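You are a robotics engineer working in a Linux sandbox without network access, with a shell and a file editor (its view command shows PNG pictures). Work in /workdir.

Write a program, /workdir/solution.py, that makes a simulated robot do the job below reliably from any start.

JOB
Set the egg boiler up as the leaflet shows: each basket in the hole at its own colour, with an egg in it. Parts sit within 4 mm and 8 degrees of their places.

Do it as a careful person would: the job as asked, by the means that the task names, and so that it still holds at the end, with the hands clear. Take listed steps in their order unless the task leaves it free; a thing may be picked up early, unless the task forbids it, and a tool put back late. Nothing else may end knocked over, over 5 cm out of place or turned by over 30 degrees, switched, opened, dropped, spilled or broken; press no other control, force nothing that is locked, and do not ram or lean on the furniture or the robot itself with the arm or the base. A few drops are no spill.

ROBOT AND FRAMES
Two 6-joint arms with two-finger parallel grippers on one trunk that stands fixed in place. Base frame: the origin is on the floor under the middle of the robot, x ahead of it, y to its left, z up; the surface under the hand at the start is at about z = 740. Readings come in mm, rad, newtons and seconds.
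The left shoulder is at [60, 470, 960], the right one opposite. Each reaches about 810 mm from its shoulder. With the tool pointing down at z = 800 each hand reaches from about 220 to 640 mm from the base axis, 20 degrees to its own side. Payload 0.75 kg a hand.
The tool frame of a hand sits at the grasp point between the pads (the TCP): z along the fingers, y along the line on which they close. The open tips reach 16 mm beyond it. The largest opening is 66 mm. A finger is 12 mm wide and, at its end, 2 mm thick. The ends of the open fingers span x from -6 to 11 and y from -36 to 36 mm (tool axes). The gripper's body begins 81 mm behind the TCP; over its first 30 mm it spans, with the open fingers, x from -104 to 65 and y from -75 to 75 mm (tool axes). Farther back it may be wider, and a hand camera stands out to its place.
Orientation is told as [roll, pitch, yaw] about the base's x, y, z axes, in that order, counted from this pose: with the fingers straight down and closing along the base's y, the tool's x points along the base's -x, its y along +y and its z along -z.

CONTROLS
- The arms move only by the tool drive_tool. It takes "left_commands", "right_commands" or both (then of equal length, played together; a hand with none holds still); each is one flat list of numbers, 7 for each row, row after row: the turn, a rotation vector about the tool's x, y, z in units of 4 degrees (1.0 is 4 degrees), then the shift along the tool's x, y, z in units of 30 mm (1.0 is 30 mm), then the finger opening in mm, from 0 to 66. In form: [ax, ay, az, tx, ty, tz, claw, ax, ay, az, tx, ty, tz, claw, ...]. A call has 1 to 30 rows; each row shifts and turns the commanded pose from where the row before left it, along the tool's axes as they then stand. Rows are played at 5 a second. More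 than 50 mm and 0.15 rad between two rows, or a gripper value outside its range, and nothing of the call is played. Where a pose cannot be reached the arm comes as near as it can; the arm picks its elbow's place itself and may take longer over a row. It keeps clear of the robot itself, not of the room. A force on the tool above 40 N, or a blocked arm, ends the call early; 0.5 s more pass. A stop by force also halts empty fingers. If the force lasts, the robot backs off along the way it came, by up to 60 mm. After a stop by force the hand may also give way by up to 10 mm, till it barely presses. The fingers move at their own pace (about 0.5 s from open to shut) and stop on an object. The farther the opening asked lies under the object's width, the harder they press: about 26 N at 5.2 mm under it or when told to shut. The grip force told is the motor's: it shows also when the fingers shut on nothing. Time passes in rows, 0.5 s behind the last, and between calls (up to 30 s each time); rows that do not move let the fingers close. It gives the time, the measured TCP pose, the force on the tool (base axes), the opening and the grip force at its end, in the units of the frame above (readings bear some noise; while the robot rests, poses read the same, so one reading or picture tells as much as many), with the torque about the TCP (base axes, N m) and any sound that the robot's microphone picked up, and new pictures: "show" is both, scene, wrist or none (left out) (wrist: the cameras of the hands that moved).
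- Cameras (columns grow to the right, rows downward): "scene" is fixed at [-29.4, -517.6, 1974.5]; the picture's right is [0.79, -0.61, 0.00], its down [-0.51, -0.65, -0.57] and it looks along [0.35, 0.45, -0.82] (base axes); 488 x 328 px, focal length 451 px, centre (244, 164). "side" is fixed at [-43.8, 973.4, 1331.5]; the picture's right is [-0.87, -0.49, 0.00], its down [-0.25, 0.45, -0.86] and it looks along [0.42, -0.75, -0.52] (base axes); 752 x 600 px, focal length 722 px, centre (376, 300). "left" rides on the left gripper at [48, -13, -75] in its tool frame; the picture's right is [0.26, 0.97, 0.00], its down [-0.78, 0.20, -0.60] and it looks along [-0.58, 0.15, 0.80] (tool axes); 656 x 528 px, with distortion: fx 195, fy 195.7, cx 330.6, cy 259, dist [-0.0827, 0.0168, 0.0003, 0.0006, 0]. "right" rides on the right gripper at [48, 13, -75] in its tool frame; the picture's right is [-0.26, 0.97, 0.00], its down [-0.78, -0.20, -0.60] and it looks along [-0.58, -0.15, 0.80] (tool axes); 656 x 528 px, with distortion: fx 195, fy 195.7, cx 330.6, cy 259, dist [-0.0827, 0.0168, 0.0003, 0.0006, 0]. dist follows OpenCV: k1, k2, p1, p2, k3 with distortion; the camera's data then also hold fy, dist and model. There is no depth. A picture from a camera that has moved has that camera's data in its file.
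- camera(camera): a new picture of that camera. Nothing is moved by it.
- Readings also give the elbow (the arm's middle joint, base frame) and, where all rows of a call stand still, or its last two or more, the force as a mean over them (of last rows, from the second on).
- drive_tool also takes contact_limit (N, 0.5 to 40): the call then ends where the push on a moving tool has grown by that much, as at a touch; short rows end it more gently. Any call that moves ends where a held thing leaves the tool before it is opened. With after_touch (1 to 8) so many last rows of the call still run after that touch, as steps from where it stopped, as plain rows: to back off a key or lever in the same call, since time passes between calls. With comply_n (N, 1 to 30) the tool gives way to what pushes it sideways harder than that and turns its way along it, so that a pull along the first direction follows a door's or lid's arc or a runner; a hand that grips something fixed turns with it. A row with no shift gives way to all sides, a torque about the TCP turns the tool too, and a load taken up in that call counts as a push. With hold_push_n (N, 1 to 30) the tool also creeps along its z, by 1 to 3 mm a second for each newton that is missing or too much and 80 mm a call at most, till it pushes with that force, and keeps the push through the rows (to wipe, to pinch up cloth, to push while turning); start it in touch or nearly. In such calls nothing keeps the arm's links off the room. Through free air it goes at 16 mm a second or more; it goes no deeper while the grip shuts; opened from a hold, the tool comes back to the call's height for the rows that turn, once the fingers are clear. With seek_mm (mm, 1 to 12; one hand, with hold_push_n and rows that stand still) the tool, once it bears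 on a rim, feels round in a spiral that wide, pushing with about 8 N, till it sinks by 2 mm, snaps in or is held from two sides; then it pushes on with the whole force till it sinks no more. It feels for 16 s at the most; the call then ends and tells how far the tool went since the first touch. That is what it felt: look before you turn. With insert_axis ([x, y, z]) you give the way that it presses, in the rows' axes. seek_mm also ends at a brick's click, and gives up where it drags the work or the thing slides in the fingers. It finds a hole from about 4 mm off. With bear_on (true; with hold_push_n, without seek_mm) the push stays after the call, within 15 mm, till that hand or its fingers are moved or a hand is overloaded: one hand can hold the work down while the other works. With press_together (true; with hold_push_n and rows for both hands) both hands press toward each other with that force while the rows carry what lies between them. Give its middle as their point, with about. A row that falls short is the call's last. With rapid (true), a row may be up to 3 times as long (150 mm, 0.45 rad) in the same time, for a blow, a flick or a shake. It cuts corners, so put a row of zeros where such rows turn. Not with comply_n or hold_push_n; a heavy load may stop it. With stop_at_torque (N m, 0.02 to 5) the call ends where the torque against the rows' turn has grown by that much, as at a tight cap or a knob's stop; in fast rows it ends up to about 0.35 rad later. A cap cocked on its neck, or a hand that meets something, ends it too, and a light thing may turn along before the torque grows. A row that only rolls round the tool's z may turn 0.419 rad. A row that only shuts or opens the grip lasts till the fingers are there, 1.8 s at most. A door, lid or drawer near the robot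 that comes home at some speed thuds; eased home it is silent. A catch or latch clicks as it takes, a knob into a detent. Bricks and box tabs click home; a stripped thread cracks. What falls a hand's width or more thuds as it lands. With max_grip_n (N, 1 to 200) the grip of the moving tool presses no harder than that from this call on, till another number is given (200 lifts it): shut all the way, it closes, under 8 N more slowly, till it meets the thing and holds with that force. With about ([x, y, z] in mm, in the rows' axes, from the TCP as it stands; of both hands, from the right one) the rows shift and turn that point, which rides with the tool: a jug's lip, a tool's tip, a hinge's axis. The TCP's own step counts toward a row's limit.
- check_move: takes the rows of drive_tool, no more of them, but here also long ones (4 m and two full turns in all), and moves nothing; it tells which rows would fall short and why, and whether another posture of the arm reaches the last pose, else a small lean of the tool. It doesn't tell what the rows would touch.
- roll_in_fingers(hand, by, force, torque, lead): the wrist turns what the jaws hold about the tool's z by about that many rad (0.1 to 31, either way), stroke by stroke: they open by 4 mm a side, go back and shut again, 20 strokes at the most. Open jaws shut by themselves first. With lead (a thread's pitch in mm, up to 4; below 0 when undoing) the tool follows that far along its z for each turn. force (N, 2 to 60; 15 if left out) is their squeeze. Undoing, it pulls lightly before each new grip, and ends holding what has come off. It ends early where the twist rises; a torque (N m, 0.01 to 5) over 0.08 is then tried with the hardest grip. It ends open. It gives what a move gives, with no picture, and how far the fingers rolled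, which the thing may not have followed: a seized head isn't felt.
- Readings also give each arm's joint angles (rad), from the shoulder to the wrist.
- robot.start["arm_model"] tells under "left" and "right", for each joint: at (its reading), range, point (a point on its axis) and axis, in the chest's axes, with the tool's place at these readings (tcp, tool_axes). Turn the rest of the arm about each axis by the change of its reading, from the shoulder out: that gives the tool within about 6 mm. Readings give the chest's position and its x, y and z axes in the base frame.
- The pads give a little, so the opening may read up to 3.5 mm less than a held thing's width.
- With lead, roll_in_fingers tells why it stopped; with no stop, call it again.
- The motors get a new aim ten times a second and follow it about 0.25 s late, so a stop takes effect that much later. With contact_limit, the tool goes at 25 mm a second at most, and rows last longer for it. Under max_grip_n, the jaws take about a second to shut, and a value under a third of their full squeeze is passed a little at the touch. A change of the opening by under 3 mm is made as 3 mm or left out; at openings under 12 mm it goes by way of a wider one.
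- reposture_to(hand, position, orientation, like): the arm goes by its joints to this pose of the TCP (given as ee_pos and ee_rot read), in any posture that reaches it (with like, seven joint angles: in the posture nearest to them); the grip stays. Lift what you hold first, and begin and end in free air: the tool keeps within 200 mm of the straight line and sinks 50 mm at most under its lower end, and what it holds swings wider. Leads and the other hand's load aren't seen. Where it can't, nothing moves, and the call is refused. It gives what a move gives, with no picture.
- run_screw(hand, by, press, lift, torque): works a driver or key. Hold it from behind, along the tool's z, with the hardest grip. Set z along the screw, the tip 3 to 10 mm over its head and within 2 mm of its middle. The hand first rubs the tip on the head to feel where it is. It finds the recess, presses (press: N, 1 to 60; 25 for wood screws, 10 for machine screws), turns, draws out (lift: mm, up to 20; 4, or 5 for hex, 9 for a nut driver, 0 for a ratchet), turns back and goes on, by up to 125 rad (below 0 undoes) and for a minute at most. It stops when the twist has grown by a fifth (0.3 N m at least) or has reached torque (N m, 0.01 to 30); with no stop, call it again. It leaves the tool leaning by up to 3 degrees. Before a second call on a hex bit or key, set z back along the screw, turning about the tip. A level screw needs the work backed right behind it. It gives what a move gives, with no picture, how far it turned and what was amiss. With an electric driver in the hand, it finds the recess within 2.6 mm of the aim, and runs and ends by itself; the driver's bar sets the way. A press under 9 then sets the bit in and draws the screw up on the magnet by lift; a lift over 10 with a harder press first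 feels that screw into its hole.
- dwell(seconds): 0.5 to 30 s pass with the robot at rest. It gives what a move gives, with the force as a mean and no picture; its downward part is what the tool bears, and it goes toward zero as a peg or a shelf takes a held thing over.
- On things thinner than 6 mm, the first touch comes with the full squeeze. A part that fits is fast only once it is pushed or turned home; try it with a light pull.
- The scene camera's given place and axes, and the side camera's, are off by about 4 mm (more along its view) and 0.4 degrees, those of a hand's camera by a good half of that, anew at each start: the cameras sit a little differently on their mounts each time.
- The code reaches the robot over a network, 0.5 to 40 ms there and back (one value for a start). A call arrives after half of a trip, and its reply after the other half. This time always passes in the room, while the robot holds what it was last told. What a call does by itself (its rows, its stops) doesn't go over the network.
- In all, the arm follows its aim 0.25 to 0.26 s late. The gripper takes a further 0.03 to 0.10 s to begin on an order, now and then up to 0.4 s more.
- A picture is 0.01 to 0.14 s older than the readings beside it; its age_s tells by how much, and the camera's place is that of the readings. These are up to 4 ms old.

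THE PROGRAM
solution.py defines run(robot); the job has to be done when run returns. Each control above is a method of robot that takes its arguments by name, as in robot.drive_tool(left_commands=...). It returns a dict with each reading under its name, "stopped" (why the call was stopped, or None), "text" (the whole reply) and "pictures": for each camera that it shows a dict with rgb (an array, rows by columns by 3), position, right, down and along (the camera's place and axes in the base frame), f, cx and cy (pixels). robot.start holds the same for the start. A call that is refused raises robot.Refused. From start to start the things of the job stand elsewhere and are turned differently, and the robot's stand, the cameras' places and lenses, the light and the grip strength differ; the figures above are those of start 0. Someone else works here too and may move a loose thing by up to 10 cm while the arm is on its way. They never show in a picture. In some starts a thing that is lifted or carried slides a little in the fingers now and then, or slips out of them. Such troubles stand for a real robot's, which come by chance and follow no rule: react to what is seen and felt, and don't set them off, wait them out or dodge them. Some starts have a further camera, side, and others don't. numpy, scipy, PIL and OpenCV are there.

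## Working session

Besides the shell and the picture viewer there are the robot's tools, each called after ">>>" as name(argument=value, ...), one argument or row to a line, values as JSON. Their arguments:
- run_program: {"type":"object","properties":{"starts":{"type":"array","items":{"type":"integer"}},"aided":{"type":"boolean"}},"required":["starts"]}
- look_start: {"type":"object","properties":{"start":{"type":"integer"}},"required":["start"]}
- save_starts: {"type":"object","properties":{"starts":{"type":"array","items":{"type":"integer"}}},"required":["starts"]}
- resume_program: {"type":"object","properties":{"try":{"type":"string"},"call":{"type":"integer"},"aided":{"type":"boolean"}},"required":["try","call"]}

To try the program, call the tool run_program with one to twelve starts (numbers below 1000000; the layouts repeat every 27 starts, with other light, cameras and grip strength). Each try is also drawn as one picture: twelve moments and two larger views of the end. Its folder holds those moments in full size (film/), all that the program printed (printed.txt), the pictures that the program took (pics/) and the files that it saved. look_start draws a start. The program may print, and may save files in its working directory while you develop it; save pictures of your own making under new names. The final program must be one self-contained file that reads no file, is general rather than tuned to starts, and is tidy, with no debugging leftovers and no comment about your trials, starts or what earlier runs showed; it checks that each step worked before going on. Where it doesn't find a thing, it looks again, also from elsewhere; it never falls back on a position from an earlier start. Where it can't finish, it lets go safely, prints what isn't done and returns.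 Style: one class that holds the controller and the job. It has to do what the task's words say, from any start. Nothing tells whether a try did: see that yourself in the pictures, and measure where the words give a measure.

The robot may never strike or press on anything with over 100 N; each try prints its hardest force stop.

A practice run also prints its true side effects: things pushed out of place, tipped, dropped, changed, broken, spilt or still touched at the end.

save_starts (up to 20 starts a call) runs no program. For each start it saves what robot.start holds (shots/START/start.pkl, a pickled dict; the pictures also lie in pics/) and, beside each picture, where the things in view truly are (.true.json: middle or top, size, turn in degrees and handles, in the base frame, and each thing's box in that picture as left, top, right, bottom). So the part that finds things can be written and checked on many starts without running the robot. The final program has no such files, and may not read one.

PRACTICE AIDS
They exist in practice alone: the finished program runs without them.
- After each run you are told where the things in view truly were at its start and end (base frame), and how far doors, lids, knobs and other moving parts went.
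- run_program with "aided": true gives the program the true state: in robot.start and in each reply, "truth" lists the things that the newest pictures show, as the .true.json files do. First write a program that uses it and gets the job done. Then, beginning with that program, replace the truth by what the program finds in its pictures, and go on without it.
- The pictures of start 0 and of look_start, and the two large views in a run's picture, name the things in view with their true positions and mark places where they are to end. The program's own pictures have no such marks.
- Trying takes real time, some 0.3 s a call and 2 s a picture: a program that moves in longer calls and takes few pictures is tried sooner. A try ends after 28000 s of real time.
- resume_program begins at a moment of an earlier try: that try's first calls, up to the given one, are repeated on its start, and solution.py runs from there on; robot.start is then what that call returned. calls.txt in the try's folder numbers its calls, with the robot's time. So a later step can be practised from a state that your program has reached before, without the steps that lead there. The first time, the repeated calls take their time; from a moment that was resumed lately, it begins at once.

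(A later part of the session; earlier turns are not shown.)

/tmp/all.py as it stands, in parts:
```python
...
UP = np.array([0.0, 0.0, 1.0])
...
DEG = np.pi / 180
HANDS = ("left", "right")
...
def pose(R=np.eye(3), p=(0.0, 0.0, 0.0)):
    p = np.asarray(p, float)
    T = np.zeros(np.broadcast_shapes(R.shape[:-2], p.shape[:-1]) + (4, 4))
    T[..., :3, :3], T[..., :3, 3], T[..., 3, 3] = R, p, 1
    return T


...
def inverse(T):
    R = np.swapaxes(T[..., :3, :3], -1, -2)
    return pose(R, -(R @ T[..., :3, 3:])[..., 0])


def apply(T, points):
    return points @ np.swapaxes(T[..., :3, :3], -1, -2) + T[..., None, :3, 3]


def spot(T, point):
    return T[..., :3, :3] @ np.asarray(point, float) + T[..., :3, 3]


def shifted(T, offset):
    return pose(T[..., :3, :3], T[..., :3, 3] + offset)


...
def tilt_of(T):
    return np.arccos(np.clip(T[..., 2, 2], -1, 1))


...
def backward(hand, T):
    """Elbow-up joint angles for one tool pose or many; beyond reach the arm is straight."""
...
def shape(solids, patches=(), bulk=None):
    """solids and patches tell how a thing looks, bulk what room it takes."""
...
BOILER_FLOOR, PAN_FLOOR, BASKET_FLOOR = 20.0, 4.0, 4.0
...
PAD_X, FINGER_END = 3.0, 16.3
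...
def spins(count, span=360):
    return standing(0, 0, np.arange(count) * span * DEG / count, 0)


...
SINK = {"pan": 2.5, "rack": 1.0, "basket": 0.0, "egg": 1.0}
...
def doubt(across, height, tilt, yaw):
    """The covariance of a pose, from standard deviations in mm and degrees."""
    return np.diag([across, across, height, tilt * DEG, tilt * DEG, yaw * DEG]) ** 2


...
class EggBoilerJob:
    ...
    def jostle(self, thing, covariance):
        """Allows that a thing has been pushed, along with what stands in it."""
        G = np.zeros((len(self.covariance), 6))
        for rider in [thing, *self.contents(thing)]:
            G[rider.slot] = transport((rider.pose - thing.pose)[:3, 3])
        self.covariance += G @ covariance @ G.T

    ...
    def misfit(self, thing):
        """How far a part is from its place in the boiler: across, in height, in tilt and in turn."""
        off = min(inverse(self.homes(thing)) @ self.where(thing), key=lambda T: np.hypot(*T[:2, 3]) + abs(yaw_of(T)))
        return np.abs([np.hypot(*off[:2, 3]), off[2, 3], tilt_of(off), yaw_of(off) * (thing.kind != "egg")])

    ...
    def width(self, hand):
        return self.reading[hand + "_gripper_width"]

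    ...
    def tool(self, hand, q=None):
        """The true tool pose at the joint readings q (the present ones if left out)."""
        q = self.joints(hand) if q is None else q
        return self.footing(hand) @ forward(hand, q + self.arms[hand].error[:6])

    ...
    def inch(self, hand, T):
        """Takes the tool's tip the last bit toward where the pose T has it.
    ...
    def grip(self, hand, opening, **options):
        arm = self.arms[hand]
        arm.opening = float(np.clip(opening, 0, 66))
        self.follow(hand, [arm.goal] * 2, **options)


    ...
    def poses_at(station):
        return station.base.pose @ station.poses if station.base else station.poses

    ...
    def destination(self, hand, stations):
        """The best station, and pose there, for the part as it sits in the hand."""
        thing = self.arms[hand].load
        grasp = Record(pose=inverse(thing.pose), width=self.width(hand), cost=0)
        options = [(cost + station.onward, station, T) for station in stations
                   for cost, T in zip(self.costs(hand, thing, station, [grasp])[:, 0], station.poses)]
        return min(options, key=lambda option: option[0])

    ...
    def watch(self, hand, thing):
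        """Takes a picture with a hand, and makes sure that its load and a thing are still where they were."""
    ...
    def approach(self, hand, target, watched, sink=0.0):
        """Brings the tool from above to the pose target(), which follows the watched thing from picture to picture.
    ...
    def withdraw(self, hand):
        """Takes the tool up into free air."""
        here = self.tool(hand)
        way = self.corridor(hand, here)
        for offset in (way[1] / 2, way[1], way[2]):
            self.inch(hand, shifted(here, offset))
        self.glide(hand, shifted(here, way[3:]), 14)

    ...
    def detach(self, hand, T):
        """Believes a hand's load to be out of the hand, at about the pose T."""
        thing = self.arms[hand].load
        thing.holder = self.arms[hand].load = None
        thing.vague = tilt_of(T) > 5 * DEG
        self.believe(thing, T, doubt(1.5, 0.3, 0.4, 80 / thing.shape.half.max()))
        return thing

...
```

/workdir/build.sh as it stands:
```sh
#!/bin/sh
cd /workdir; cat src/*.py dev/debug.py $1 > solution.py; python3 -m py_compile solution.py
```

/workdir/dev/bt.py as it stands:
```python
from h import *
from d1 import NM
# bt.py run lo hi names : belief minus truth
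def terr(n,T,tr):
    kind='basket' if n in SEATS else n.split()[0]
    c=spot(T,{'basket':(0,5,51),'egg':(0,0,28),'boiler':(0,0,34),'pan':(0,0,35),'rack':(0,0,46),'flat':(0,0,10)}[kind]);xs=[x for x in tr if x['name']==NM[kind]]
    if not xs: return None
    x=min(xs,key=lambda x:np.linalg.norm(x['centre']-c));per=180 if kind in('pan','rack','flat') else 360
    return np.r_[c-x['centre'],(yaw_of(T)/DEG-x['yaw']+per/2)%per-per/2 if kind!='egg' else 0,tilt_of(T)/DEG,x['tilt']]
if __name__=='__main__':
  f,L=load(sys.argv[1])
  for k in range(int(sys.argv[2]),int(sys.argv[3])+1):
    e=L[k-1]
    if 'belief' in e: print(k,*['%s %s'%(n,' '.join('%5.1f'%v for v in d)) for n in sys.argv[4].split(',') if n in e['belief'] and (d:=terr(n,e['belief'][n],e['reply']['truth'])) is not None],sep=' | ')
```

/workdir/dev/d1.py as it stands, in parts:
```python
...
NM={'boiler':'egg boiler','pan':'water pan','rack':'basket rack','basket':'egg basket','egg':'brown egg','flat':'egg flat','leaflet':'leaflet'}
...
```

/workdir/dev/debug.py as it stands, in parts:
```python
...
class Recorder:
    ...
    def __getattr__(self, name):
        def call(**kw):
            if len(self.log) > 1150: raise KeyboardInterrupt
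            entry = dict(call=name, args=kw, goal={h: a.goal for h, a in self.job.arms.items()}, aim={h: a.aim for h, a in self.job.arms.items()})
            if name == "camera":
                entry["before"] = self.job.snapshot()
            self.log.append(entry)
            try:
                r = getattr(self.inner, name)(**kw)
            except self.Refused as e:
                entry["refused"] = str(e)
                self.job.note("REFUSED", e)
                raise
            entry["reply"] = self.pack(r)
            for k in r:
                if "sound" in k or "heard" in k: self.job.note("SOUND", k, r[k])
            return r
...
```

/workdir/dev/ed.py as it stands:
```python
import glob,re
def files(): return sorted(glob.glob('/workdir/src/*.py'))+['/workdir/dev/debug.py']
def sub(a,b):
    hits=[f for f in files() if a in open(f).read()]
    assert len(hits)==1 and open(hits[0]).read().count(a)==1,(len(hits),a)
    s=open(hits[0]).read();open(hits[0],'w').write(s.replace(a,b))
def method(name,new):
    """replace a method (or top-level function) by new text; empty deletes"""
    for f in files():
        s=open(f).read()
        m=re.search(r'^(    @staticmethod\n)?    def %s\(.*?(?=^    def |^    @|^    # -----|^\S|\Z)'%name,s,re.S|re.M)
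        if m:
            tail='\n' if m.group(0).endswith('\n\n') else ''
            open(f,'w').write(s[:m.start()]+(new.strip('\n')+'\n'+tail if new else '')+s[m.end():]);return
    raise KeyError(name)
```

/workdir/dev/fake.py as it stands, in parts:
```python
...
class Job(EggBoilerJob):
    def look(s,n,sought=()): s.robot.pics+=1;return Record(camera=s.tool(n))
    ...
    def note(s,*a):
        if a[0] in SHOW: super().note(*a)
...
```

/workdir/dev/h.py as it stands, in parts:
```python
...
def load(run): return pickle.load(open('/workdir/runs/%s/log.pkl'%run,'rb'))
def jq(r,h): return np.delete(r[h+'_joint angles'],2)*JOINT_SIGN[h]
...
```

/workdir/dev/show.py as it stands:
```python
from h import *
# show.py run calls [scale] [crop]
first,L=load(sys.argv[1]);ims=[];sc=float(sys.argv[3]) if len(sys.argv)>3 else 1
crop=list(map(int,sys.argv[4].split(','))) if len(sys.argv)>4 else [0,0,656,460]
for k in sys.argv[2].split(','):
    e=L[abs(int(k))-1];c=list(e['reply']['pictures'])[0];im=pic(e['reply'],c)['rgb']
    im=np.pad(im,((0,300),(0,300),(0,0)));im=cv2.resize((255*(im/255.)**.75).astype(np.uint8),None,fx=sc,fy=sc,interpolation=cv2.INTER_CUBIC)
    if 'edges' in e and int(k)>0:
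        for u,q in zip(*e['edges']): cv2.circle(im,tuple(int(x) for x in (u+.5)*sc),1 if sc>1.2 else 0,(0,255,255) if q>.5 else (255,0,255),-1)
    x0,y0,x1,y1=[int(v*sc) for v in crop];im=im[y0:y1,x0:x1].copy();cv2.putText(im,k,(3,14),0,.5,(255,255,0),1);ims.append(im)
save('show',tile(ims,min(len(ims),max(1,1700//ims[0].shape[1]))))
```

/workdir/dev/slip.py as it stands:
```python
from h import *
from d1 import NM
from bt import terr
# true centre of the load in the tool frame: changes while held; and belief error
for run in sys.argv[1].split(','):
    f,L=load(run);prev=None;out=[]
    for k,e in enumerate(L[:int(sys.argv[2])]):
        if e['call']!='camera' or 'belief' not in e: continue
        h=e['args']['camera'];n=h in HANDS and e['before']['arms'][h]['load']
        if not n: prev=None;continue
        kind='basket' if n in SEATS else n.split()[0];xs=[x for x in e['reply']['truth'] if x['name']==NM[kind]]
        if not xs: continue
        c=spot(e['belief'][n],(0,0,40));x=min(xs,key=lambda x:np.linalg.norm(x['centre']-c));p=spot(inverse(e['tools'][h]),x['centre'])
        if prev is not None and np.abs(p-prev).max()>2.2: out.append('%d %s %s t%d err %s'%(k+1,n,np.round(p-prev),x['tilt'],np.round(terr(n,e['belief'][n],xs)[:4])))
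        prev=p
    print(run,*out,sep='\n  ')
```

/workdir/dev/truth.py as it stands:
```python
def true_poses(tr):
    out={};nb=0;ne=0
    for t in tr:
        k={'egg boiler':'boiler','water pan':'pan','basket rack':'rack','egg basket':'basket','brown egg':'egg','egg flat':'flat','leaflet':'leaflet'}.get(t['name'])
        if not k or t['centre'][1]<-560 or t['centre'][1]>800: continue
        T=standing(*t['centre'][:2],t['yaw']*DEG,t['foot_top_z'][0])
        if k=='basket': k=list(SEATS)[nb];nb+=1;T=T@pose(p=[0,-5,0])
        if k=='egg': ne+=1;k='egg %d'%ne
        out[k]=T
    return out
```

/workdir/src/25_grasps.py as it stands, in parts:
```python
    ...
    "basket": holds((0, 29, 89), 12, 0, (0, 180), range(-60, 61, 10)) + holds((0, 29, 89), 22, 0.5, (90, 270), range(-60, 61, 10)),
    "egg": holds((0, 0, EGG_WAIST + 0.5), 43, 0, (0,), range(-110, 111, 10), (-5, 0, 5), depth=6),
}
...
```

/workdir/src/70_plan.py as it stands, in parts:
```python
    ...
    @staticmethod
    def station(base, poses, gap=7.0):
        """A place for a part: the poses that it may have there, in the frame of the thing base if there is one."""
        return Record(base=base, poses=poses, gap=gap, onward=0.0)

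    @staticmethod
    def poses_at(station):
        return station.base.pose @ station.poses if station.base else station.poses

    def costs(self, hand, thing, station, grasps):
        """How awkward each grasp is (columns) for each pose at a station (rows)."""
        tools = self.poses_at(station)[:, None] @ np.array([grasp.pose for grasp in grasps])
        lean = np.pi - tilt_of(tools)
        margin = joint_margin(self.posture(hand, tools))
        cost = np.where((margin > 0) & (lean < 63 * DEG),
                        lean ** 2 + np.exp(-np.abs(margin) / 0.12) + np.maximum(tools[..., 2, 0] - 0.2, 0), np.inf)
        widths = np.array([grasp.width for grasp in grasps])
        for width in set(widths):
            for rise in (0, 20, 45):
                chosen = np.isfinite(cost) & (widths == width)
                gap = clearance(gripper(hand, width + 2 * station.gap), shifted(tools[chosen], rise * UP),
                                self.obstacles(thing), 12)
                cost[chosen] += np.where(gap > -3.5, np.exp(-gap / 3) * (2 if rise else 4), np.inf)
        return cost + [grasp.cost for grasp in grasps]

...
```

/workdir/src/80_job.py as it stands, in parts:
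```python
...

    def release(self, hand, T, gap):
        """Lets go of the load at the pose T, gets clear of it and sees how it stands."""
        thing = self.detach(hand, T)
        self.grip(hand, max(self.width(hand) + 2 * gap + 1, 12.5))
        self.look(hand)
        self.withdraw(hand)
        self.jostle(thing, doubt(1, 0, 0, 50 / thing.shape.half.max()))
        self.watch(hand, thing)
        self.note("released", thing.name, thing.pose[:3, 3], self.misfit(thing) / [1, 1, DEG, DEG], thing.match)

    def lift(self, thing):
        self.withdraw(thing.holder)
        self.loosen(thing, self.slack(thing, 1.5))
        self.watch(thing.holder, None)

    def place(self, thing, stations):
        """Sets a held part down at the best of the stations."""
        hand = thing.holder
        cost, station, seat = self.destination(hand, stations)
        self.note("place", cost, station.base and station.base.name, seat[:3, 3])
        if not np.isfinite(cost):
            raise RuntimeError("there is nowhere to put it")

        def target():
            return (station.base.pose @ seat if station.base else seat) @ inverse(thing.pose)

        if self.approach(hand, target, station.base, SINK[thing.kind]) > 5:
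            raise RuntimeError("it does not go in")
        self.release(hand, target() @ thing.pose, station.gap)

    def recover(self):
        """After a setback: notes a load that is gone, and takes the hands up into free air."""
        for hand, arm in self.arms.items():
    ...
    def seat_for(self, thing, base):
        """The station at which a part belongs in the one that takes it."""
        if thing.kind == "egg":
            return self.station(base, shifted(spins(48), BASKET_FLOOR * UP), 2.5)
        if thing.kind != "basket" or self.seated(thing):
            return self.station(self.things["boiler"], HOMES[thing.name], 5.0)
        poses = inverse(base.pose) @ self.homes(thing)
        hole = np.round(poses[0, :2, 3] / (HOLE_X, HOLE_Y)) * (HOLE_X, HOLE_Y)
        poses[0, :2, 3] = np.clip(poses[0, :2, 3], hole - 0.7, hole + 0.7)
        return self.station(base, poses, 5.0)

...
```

```bash
cd /workdir/dev && export OMP_NUM_THREADS=1 OPENBLAS_NUM_THREADS=1 && python3 show.py 010_start41 -1143,-1145,-1150 1.6 150,120,500,420; python3 - <<'E'
from h import *
from bt import terr
f,L=load('010_start41')
for k in (1143,1145,1150):
    e=L[k-1];T=e['tools']['left'];B=e['belief']['purple'] if k<1150 else B
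    M=inverse(B)@T;print(k,e['reply']['left_gripper_width'],M[:3,3],'z',M[:3,2],'y',M[:3,1],e['reply']['left_ft_force'],terr('purple',B,e['reply']['truth']),terr('egg 5',e['belief']['egg 5'],e['reply']['truth']))
for k in range(1143,1151): print(k,L[k-1]['call'],L[k-1]['reply']['left_gripper_width'],L[k-1]['reply']['left_grasp_force'],L[k-1]['reply']['left_ft_force'],L[k-1]['args'].get('left_commands',[0])[-1])
E
```

```text
Traceback (most recent call last):
  File "<stdin>", line 6, in <module>
KeyError: 'left_gripper_width'
```

View /workdir/v/show.png

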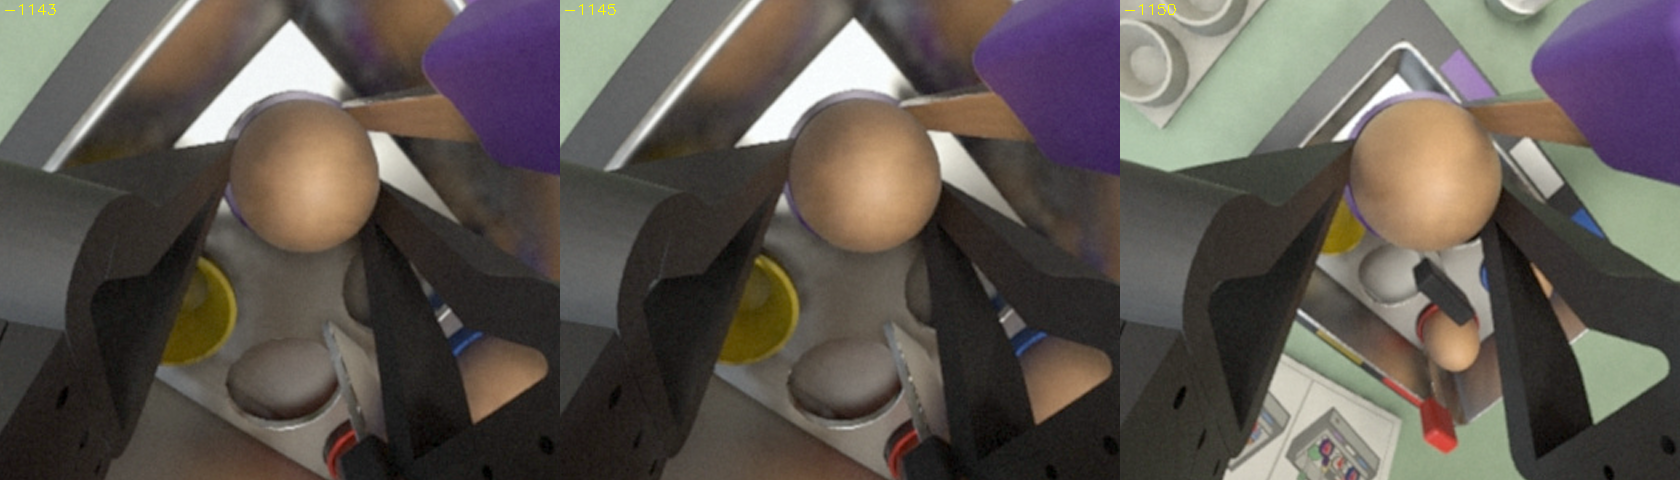

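```bash
cd /workdir/dev && export OMP_NUM_THREADS=1 OPENBLAS_NUM_THREADS=1 && cat > eg.py <<'E'
from h import *
from bt import terr
from d1 import NM
# egg releases: fingertip heights above the egg's foot
for st in sys.argv[2].split(','):
  f,L=load(sys.argv[1]+'_start'+st);last=None
  for k,e in enumerate(L):
    if e['call']=='camera' and 'belief' in e:
        h=e['args']['camera'];n=h in HANDS and e['before']['arms'][h]['load']
        if n and n.startswith('egg'):
            T=e['tools'][h];E=e['belief'][n];d=terr(n,E,e['reply']['truth'])
            tips=np.array([[x,s*y,16.3] for s in(-1,1) for x in(-1.7,8) for y in(21.5,23.5)]);z=apply(T,tips)[:,2].reshape(2,4).min(1)-E[2,3]
            gs=[v[2] for m,M in e['belief'].items() if m in('boiler','flat','rack') and (v:=terr(m,M,e['reply']['truth'])) is not None]
            z=z+((d[2]-np.median(gs)) if d is not None and gs else 0)
            if not last: first=z
            last=(k+1,n,z,h,(np.pi-tilt_of(T))/DEG,E[2,3],d[5] if d is not None else -1)
        elif last:
            r=[x['reply'] for x in L[last[0]:k] if x['call']=='drive_tool']
            if r: print(st,last[0],last[1],'tips at pick',first.round(1),'at release',last[2].round(1),'lean %.0f z %.0f tilt %.0f'%last[4:],r[0][last[3]+'_gripper_width'],r[0][last[3]+'_grasp_force'],r[0][last[3]+'_ft_force'])
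            last=None
E
python3 eg.py 010 41,48,72,54
```

```text
41 1023 egg 1 tips at pick [16.6 16.8] at release [15.5 17.4] lean 9 z 767 tilt 2 46.5 0.1 [1.5, 0.1, 7.4]
41 1088 egg 6 tips at pick [16.1 16.4] at release [16.8 17.1] lean 18 z 767 tilt 2 47.9 1.1 [0.0, -0.6, 4.9]
41 1143 egg 5 tips at pick [13.8 13.9] at release [13.5 13.9] lean 20 z 767 tilt 1 42.6 0.0 [1.3, -0.4, 13.5]
48 723 egg 2 tips at pick [16.6 16.7] at release [17.4 17.3] lean 11 z 738 tilt 2 51.8 0.2 [-0.5, -2.9, 1.0]
48 763 egg 2 tips at pick [16.8 17.3] at release [15.5 16.2] lean 21 z 766 tilt 1 46.4 0.3 [-0.4, 0.2, 2.6]
48 806 egg 6 tips at pick [13.8 13.8] at release [16.3 16. ] lean 10 z 740 tilt 1 51.8 0.0 [1.9, 2.3, 0.6]
48 849 egg 6 tips at pick [18.5 18.4] at release [17.2 15.3] lean 24 z 765 tilt 5 47.5 0.0 [-4.9, 3.6, 1.2]
48 885 egg 1 tips at pick [18.6 18.2] at release [20.2 19.4] lean 11 z 740 tilt 0 51.5 0.1 [-3.6, -6.3, 0.4]
48 927 egg 1 tips at pick [20.  20.1] at release [19.3 19.6] lean 8 z 766 tilt 2 46.4 0.0 [0.5, -0.2, 1.4]
48 973 egg 3 tips at pick [19.1 19.1] at release [20.1 19.7] lean 14 z 763 tilt 6 46.8 0.0 [-4.8, -6.2, -0.2]
72 755 egg 3 tips at pick [-15.7  -8.6] at release [15.8 19.6] lean 53 z 740 tilt 1 52.4 0.0 [-2.2, 2.0, 0.8]
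72 796 egg 3 tips at pick [15.2 15.3] at release [15.9 16.7] lean 19 z 768 tilt 1 47.2 0.0 [0.4, -1.1, 1.6]
72 890 egg 1 tips at pick [-12.5  -8.9] at release [16.3 16.6] lean 52 z 740 tilt 4 51.8 0.1 [-1.2, -4.8, 2.1]
72 956 egg 1 tips at pick [ -5.5 -15.2] at release [17.7 16.8] lean 57 z 740 tilt 2 52.5 0.0 [-2.8, -2.6, 1.1]
72 997 egg 1 tips at pick [15.5 15.6] at release [15.2 15.3] lean 8 z 768 tilt 2 47.5 0.0 [0.4, 0.0, 2.9]
72 1054 egg 5 tips at pick [18.9 18.7] at release [18.  17.7] lean 50 z 739 tilt 1 52.0 0.0 [-2.3, 3.5, 2.3]
72 1097 egg 5 tips at pick [14.8 14.9] at release [16.1 16.4] lean 18 z 768 tilt 2 47.2 0.0 [-2.7, 1.0, 2.3]
54 1104 egg 5 tips at pick [15.9 11.6] at release [18.5 14.8] lean 20 z 740 tilt 1 52.5 0.1 [-0.1, -0.5, 2.0]
54 1148 egg 5 tips at pick [18.8 18.5] at release [18.  16.8] lean 21 z 767 tilt 0 47.5 0.4 [1.3, 0.1, 1.8]
```

```bash
cd /workdir && cat > dev/n.sh <<'E'
#!/bin/sh
# n.sh RUN lo hi [width]
awk -v lo=$2 -v hi=$3 '{k=substr($1,2)+0; if(k>=lo&&k<=hi)print}' /workdir/runs/$1/notes.txt | sed 's/  */ /g; s/\[ /[/g' | cut -c1-${4:-130}
E
chmod +x dev/n.sh; dev/n.sh 010_start54 1078 1086 100; echo; dev/n.sh 010_start54 747 753 100; echo; dev/n.sh 010_start54 1004 1009 100; echo;  dev/n.sh 010_start48 966 973 100
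```

```text
[1079 1313] look left boil:35/0.85 gree:28/0.80 egg3:24/0.82 egg4:40/0.84 egg5:28/0.79 egg6:40/0.83
[1080 1314] hop l z786 err [0.3 -0.9 1.6] [-0.1 -0.4 0.1] trim [1. -0.1 -4.4]
[1081 1316] hop l z781 err [-0.1 -0.6 -3.1] [0.1 -0.2 0. ] trim [0. 0.8 -6. ]
[1082 1316] look left boil:25/0.85 gree:15/0.78 egg3:22/0.81 egg4:42/0.83 egg5:28/0.82 egg6:42/0.81
[1083 1317] hop l z772 err [0.2 -0.6 2.5] [0. -0.3 -0.1] trim [0.2 1.1 -2.8]
[1084 1318] hop l z769 err [0.4 1.5 -3.5] [0.6 -0.2 0.3] trim [0.1 1.4 -5.2]
[1085 1318] look left boil:22/0.84 gree:8/0.81 egg3:15/0.82 egg4:45/0.82 egg5:28/0.81 egg6:45/0.82
[1085 1318] bottom [0.4 1.7 -3.9] -3.54 [0.1 1.4 -5.2] [-8.4, 8.6, 1.0]
[1086 1323] width 41.60 8.50 [2.5 0.8 -3.3 -0.3 0.3 -0.7]

[747 913] look left blue:87/0.74 egg1:28/0.77 egg2:16/0.70
[748 915] hop l z846 err [-1.1 1.8 -3.6] [0.7 0.2 -0.5] trim [-3.5 0.7 -5.4]
[749 915] look left blue:87/0.74 egg1:28/0.76 egg2:15/0.70
[750 916] hop l z836 err [0.9 -1.5 4.7] [-0.4 -0.3 -0.8] trim [-2.2 -0.4 -1.7]
[751 917] hop l z835 err [0.9 -1.4 0.9] [-0.6 -0.3 -0.8] trim [-3.3 1.6 -6.4]
[752 918] hop l z830 err [-2.9 1.7 -5.6] [0.2 0.4 -1.2] trim [-3.7 2.3 -7.2]
[753 918] look left blue:86/0.70 egg1:29/0.75 egg2:12/0.65
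[753 918] bottom [-2.7 1.6 -2.6] -5.60 [-3.7 2.3 -7.2] [-3.5, 6.9, 0.6]

[1004 1229] hop r z846 err [-0.5 -1.3 -4. ] [-0.6 0.6 0.2] trim [-0.3 0.7 -4.7]
[1005 1229] look right boil:69/0.76 gree:18/0.64 purp:82/0.77 egg1:22/0.79 egg3:21/0.81 egg4:23/0.80
[1006 1230] hop r z836 err [0.8 0.4 0.6] [-0. 0.1 0.3] trim [0.7 2.2 -0.6]
[1007 1231] hop r z831 err [0.9 1. 3.1] [0.3 -0. 0.4] trim [-0.2 1.4 -1.2]
[1008 1232] hop r z828 err [-1.3 -1.2 -3.9] [-0.5 0.7 0.4] trim [-0.7 0.6 -4.2]
[1009 1232] look right boil:49/0.79 gree:6/0.54 purp:73/0.78 egg1:20/0.75 egg3:21/0.83 egg4:20/0.77 
[1009 1232] bottom [-1.4 -1.3 -3. ] -3.85 [-0.7 0.6 -4.2] [-5.0, -6.0, 0.4]

[966 1242] hop r z789 err [0.6 0.5 2.4] [4.5 -2.9 0.8] trim [-1.6 -0.1 -5.4]
[967 1244] hop r z785 err [-0.7 -1.6 -5.7] [4.1 -2.5 0.8] trim [-1.5 -0.5 -7.7]
[968 1244] slid egg 3 0.54 0.63 0.18 0.26 [2.3 -0.1 -1.3 0.3 2.3 -0.1]
[968 1244] look right boil:45/0.77 pan:32/0.61 rack:50/0.66 red:15/0.77 gree:20/0.70 blue:13/0.79 pu
[969 1245] hop r z774 err [-0.7 -1.9 -0.9] [4.2 0.1 0.5] trim [-0.5 0.9 -2. ]
[970 1246] hop r z767 err [-0.1 1.1 1.5] [5. -0.1 0.8] trim [-0. 1.8 -1.1]
[971 1247] hop r z765 err [0.7 1.3 1. ] [4.9 -0.2 0.5] trim [-0.2 0.4 -2.5]
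[972 1248] hop r z765 err [0.9 0.9 -0.1] [4.8 -0.2 0.6] trim [-0.8 -0.4 -3.5]
[973 1248] slid egg 3 0.60 0.69 0.19 0.31 [-2.2 -0.7 2.8 2.7 -2.3 -0.2]
[973 1248] look right boil:44/0.71 pan:25/0.54 rack:32/0.67 red:8/0.64 gree:20/0.69 blue:12/0.79 pur
[973 1248] bottom [2.8 0.2 -2.9] -0.06 [-0.8 -0.4 -3.5] [1.1, 0.8, 0.8]
```

```bash
cd /workdir/dev && export OMP_NUM_THREADS=1 OPENBLAS_NUM_THREADS=1 && cat > j.py <<'E'
from h import *
# j.py RUN lo hi : per call wanted / commanded / made joint changes (mrad)
f,L=load(sys.argv[1]);np.set_printoptions(precision=0)
for k in range(int(sys.argv[2]),int(sys.argv[3])+1):
    e=L[k-1]
    if e['call']!='drive_tool': continue
    h='left' if 'left_commands' in e['args'] else 'right';prev=[x for x in L[:k-1] if x['call']!='camera'][-1]
    q0,q1=jq(prev['reply'],h),jq(e['reply'],h);c0,c1=backward(h,prev['aim'][h]),backward(h,e['aim'][h]);s=[1,2,4]
    print(k,'q %.2f %.2f %.2f'%tuple(q1[s]),'rows',len(e['args'][h+'_commands'])//7,'want',1e3*(e['goal'][h]-q0)[s],'cmd',1e3*(c1-c0)[s],'made',1e3*(q1-q0)[s],'q-c',1e3*(q1-c1)[s],e['reply'][h+'_ft_force'])
E
python3 j.py 010_start54 1076 1084; python3 j.py 010_start54 744 752;  python3 j.py 010_start54 1002 1008; python3 j.py 010_start48 962 970
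```

```text
1076 q 1.11 0.58 1.06 rows 4 want [25. -1. -8.] cmd [24. -2. -8.] made [ 32. -16.   4.] q-c [6. 3. 3.] [2.1, -1.7, 1.0]
1078 q 1.12 0.62 1.01 rows 4 want [  8.  35. -48.] cmd [  8.  33. -48.] made [  5.  42. -45.] q-c [ 3. 12.  6.] [-3.8, 3.5, 0.5]
1080 q 1.13 0.62 0.99 rows 3 want [  9.   4. -19.] cmd [  9.   4. -18.] made [  9.   0. -21.] q-c [3. 8. 3.] [-2.7, 2.4, 1.9]
1081 q 1.14 0.62 0.98 rows 3 want [ 8.  3. -8.] cmd [ 9.  2. -8.] made [ 14.   2. -13.] q-c [ 8.  8. -2.] [-5.1, 5.3, 2.5]
1083 q 1.15 0.62 0.97 rows 3 want [ 9.  2. -9.] cmd [ 9.  1. -9.] made [ 5.  2. -8.] q-c [ 4.  8. -1.] [-1.4, 1.2, 1.2]
1084 q 1.16 0.62 0.96 rows 3 want [ 9.  1. -8.] cmd [ 9.  0. -8.] made [16. -2. -6.] q-c [11.  6.  2.] [-8.4, 8.6, 1.0]
744 q 0.94 0.84 0.73 rows 5 want [ -6.  63. -53.] cmd [ -6.  59. -51.] made [  2.  51. -51.] q-c [ 18. -20.  13.] [0.5, -2.0, 1.0]
746 q 0.94 0.88 0.69 rows 4 want [  7.  37. -44.] cmd [  8.  33. -42.] made [  3.  42. -45.] q-c [ 13. -11.  10.] [1.4, -0.9, 1.9]
748 q 0.95 0.88 0.68 rows 3 want [  8.   6. -15.] cmd [  9.   5. -15.] made [13.  3. -5.] q-c [ 18. -13.  20.] [-3.9, 6.6, 0.3]
750 q 0.96 0.88 0.65 rows 3 want [ 10.   5. -22.] cmd [ 10.   4. -21.] made [  7.   0. -27.] q-c [ 15. -18.  14.] [0.0, 0.4, 1.9]
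751 q 0.97 0.89 0.64 rows 3 want [ 7.  4. -3.] cmd [ 8.  3. -3.] made [  5.   9. -15.] q-c [ 12. -11.   2.] [0.4, -1.0, 2.1]
752 q 0.98 0.91 0.64 rows 3 want [ 8.  3. -4.] cmd [ 8.  2. -3.] made [ 9. 16. -2.] q-c [13.  2.  3.] [-3.5, 6.9, 0.6]
1002 q 0.79 1.00 1.36 rows 6 want [ 47.  11. -56.] cmd [ 44.  24. -56.] made [ 53.  -5. -49.] q-c [3. 3. 5.] [0.9, 0.4, 1.1]
1004 q 0.80 1.01 1.36 rows 3 want [ 6.  9. -8.] cmd [ 6.  9. -7.] made [12. 12. -5.] q-c [9. 6. 8.] [-6.1, -5.4, 0.1]
1006 q 0.81 1.02 1.33 rows 3 want [  7.   8. -18.] cmd [  7.   8. -18.] made [  5.   9. -25.] q-c [7. 7. 1.] [1.4, 2.1, 1.1]
1007 q 0.81 1.03 1.32 rows 3 want [  7.   7. -12.] cmd [  7.   8. -12.] made [  0.  10. -16.] q-c [ 0. 10. -3.] [0.4, 1.3, 2.6]
1008 q 0.82 1.04 1.32 rows 3 want [  7.   7. -10.] cmd [  7.   7. -10.] made [16.  4. -1.] q-c [9. 7. 6.] [-5.0, -6.0, 0.4]
962 q 1.09 0.52 1.51 rows 5 want [-13.  77. -52.] cmd [ -2.  63. -40.] made [-28. 116. -70.] q-c [11.  4.  2.] [-1.3, -0.8, 0.7]
964 q 1.14 0.44 1.55 rows 5 want [ 43. -55.  24.] cmd [ 42. -66.  25.] made [ 50. -82.  41.] q-c [ 18. -12.  18.] [-3.3, -4.1, 0.1]
966 q 1.13 0.46 1.54 rows 3 want [-13.  45. -34.] cmd [-35.  51. -31.] made [ -3.  17. -14.] q-c [ 50. -45.  35.] [3.9, 5.1, -1.3]
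967 q 1.13 0.50 1.51 rows 3 want [  3.  14. -13.] cmd [31.  6. -9.] made [  0.  38. -27.] q-c [ 20. -13.  17.] [-5.4, -8.8, -0.3]
969 q 1.15 0.49 1.51 rows 3 want [  5.  10. -19.] cmd [  5.   9. -18.] made [14. -5. -3.] q-c [ 29. -27.  31.] [-4.7, -7.7, 0.1]
970 q 1.15 0.51 1.48 rows 3 want [  5.   9. -20.] cmd [  6.   7. -18.] made [ -2.  19. -31.] q-c [ 20. -16.  19.] [0.4, 1.2, 1.1]
```

```bash
cd /workdir/dev && export OMP_NUM_THREADS=1 OPENBLAS_NUM_THREADS=1 && python3 - <<'E'
from h import *
f,L=load('010_start55')
seen=set()
for k in range(655,720):
    for t in L[k].get('reply',{}).get('truth',[]):
        if t['name']=='egg basket' and t['tilt']>20 and str(t) not in seen and len(seen)<2: seen.add(str(t));print(k+1,t)
print(L[659]['reply']['text'][-420:])
E
python3 slip.py 010_start55,010_start57,010_start41 1150 | cut -c1-90 | head -40; grep -E "^\[(6[6-9][0-9]|7[01][0-9]) .*(look|found|seek)" ../runs/010_start55/notes.txt | cut -c1-60 | head -14
```

```text
660 {'name': 'egg basket', 'centre': [399.0, 571.0, 767.0], 'size': [50.0, 60.0, 102.0], 'yaw': -11.0, 'tilt': 81, 'foot_top_z': [726.0, 808.0]}
661 {'name': 'egg basket', 'centre': [405.0, 571.0, 766.0], 'size': [50.0, 60.0, 102.0], 'yaw': -9.0, 'tilt': 82, 'foot_top_z': [730.0, 802.0]}
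width: 65.8
right_grasp_force: 0.0
right_joint angles: [0.002, -0.461, 0.0, 1.707, -0.002, 1.548, 0.005]
right_elbow: [-20.0, -469.9, 1255.2]
left joints allow a turn about the tool's z of: [3.665, -2.269]
chest position: [-0.1, 0.1, 960.1]
chest axes: [[1.0, 0.0, 0.0], [0.0, 1.0, 0.0], [0.0, 0.0, 1.0]]
heard: thud
stopped in row 10 (left hand): the held thing left the tool; the commanded pose is now the measured one
010_start55
  39 pan [-0.  1.  3.] t2 err [-2. -2.  1. -0.]
  95 rack [-4. -8. -0.] t1 err [-4. -2.  1.  0.]
  138 red [-5.  1.  4.] t1 err [-2. -2.  0. -0.]
  505 green [ 3. -9.  2.] t1 err [-5.  3. -6. -0.]
  513 green [-3.  3. 30.] t3 err [-5.  3. -7. -0.]
  517 green [-0.  2. -4.] t1 err [-5.  3. -7. -0.]
  522 green [  3.  -5. -25.] t1 err [-5.  3. -7.  0.]
  540 green [-1.  4. 30.] t3 err [-4.  4. -7.  0.]
  544 green [-0.  2. -6.] t5 err [-4.  3. -7.  0.]
  549 green [ -1.  -5. -24.] t1 err [-4.  2. -8. -0.]
  567 green [ 0.  4. 29.] t4 err [-5.  4. -7. -1.]
  571 green [-1.  2. -5.] t7 err [-5.  4. -7. -0.]
  576 green [ -0.  -6. -24.] t1 err [-5.  4. -7.  0.]
  594 green [-1.  4. 33.] t6 err [ -5.   4. -10.   0.]
  597 green [ 0.  1. -9.] t7 err [-4.  3. -6.  0.]
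  605 green [  0.  -6. -24.] t1 err [-4.  3. -7.  0.]
  623 green [-1.  3. 30.] t5 err [-5.  3. -7.  0.]
  627 green [-1.  2. -6.] t5 err [-5.  4. -7. -0.]
  632 green [  2.  -5. -24.] t1 err [-4.  4. -7.  0.]
  650 green [-2.  4. 29.] t5 err [-4.  4. -6.  0.]
  654 green [-1.  2. -5.] t5 err [-4.  4. -7. -1.]
  659 green [  2.  -6. -24.] t1 err [-5.  4. -7.  0.]
  737 blue [ 9. -6.  3.] t1 err [-5.  1. -2. -0.]
  774 blue [-6. -4.  3.] t2 err [-5.  1. -0.  1.]
  812 white [ 3.  0. -2.] t1 err [-4.  2. -2.  0.]
  1015 white [ 1.  3. -1.] t5 err [-7. 23. -3.  1.]
  1071 white [-55.  -1.   1.] t1 err [-11.  27.   1.  -0.]
010_start57
  37 pan [ 0. -3.  6.] t4 err [ 1. -2. -4. -0.]
  39 pan [ 1. -7.  0.] t5 err [ 5. -2. -5. -1.]
  77 rack [-6.  5.  1.] t0 err [ 2. -3.  1. -0.]
  117 red [-6.  5. -0.] t0 err [ 3. -3. -0. -1.]
  203 yellow [ 8.  3. 26.] t3 err [ 5. -7. -4. -1.]
  206 yellow [-2.  1. -4.] t7 err [ 4. -6. -4. -0.]
  211 yellow [ -8.  -4. -22.] t2 err [ 4. -5. -4. -0.]
  486 green [ 2. -7.  0.] t3 err [  3. -11.  -9.  -1.]
  488 green [ 2. -0.  3.] t2 err [  3. -10.  -8.  -1.]
  494 green [ 7.  3. 34.] t8 err [  2. -11.  -9.  -1.]
  497 green [-3. -0. -9.] t4 err [  3. -11.  -9.  -1.]
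[660 860] seek green True 70.68 0.72
[662 862] look scene boil:63/0.81 pan:33/0.77 rack:39/0.65 r
[663 862] look side boil:94/0.75 pan:51/0.77 rack:46/0.68 re
[666 866] look left boil:128/0.70 pan:83/0.69 rack:202/0.66 
[668 868] look left boil:115/0.71 pan:58/0.75 rack:98/0.67 r
[670 870] look left boil:106/0.63 pan:37/0.79 rack:43/0.61 y
[672 883] look scene boil:65/0.81 pan:33/0.77 rack:39/0.66 r
[673 883] look side boil:94/0.76 pan:52/0.77 rack:46/0.69 re
[675 888] look left boil:80/0.79 pan:63/0.74 rack:162/0.65 e
[677 890] look left boil:83/0.81 pan:27/0.69 rack:26/0.60
[679 893] look left boil:20/0.83
[682 900] look right boil:87/0.78 pan:68/0.64 rack:144/0.53 
[684 902] look right boil:68/0.77 pan:36/0.64 rack:57/0.53 e
[686 905] look right egg4:22/0.82 egg6:35/0.81 flat:29/0.71
```

```bash
cd /workdir/dev && export OMP_NUM_THREADS=1 OPENBLAS_NUM_THREADS=1 && python3 - <<'E'
from ed import *
sub('(-5, 0, 5), depth=6)','(-5, 0, 5), depth=4.5)')
sub('''    def station(base, poses, gap=7.0):
        """A place for a part: the poses that it may have there, in the frame of the thing base if there is one."""
        return Record(base=base, poses=poses, gap=gap, onward=0.0)''','''    def station(base, poses, gap=7.0, rim=-np.inf):
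        """A place for a part: the poses that it may have there, in the frame of the thing base if there is one.

        There the fingers open by gap on each side, and their tips stay above rim.
        """
        return Record(base=base, poses=poses, gap=gap, rim=rim, onward=0.0)''')
sub('shifted(spins(48), BASKET_FLOOR * UP), 2.5)','shifted(spins(48), BASKET_FLOOR * UP), gap=2.5, rim=24.0)')
method('release','''
    def release(self, hand, T, gap):
        """Lets go of the load at the pose T, gets clear of it and sees how it stands."""
        held = self.width(hand)
        for jammed in range(3):
            if jammed:
                self.grip(hand, 0)
                self.inch(hand, shifted(self.tool(hand), 5 * UP))
            self.grip(hand, max(held + 2 * gap + 1, 12.5))
            if self.width(hand) > held + gap:
                break
        thing = self.detach(hand, T)
        self.look(hand)
        self.withdraw(hand)
        self.jostle(thing, doubt(1, 0, 0, 50 / thing.shape.half.max()))
        self.watch(hand, thing)
        self.note("released", thing.name, thing.pose[:3, 3], self.misfit(thing) / [1, 1, DEG, DEG], thing.match)
''')
method('place','''
    def place(self, thing, stations):
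        """Sets a held part down at the best of the stations."""
        hand = thing.holder
        cost, station, seat = self.destination(hand, stations)
        self.note("place", cost, station.base and station.base.name, seat[:3, 3])
        if not np.isfinite(cost):
            raise RuntimeError("there is nowhere to put it")

        def target():
            T = seat @ inverse(thing.pose)
            return self.frame_of(station) @ shifted(T, max(0, station.rim - spot(T, (PAD_X, 0, FINGER_END))[2]) * UP)

        if self.approach(hand, target, station.base, SINK[thing.kind]) > 5:
            raise RuntimeError("it does not go in")
        self.release(hand, self.frame_of(station) @ seat, station.gap)
''')
sub('''    def poses_at(station):
        return station.base.pose @ station.poses if station.base else station.poses''','''    def frame_of(station):
        return station.base.pose if station.base else np.eye(4)''')
sub('self.poses_at(station)[:, None]','(self.frame_of(station) @ station.poses)[:, None]')
sub('len(self.log) > 1150','len(self.log) > 1400')
E
cd .. && ./build.sh && cd dev && timeout 500 python3 fake.py 0 none | tail -3
```

```text
0 clock 831.1000000000022 pics 281 calls 525 cpu 36.487468957901 16 tries 21
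```

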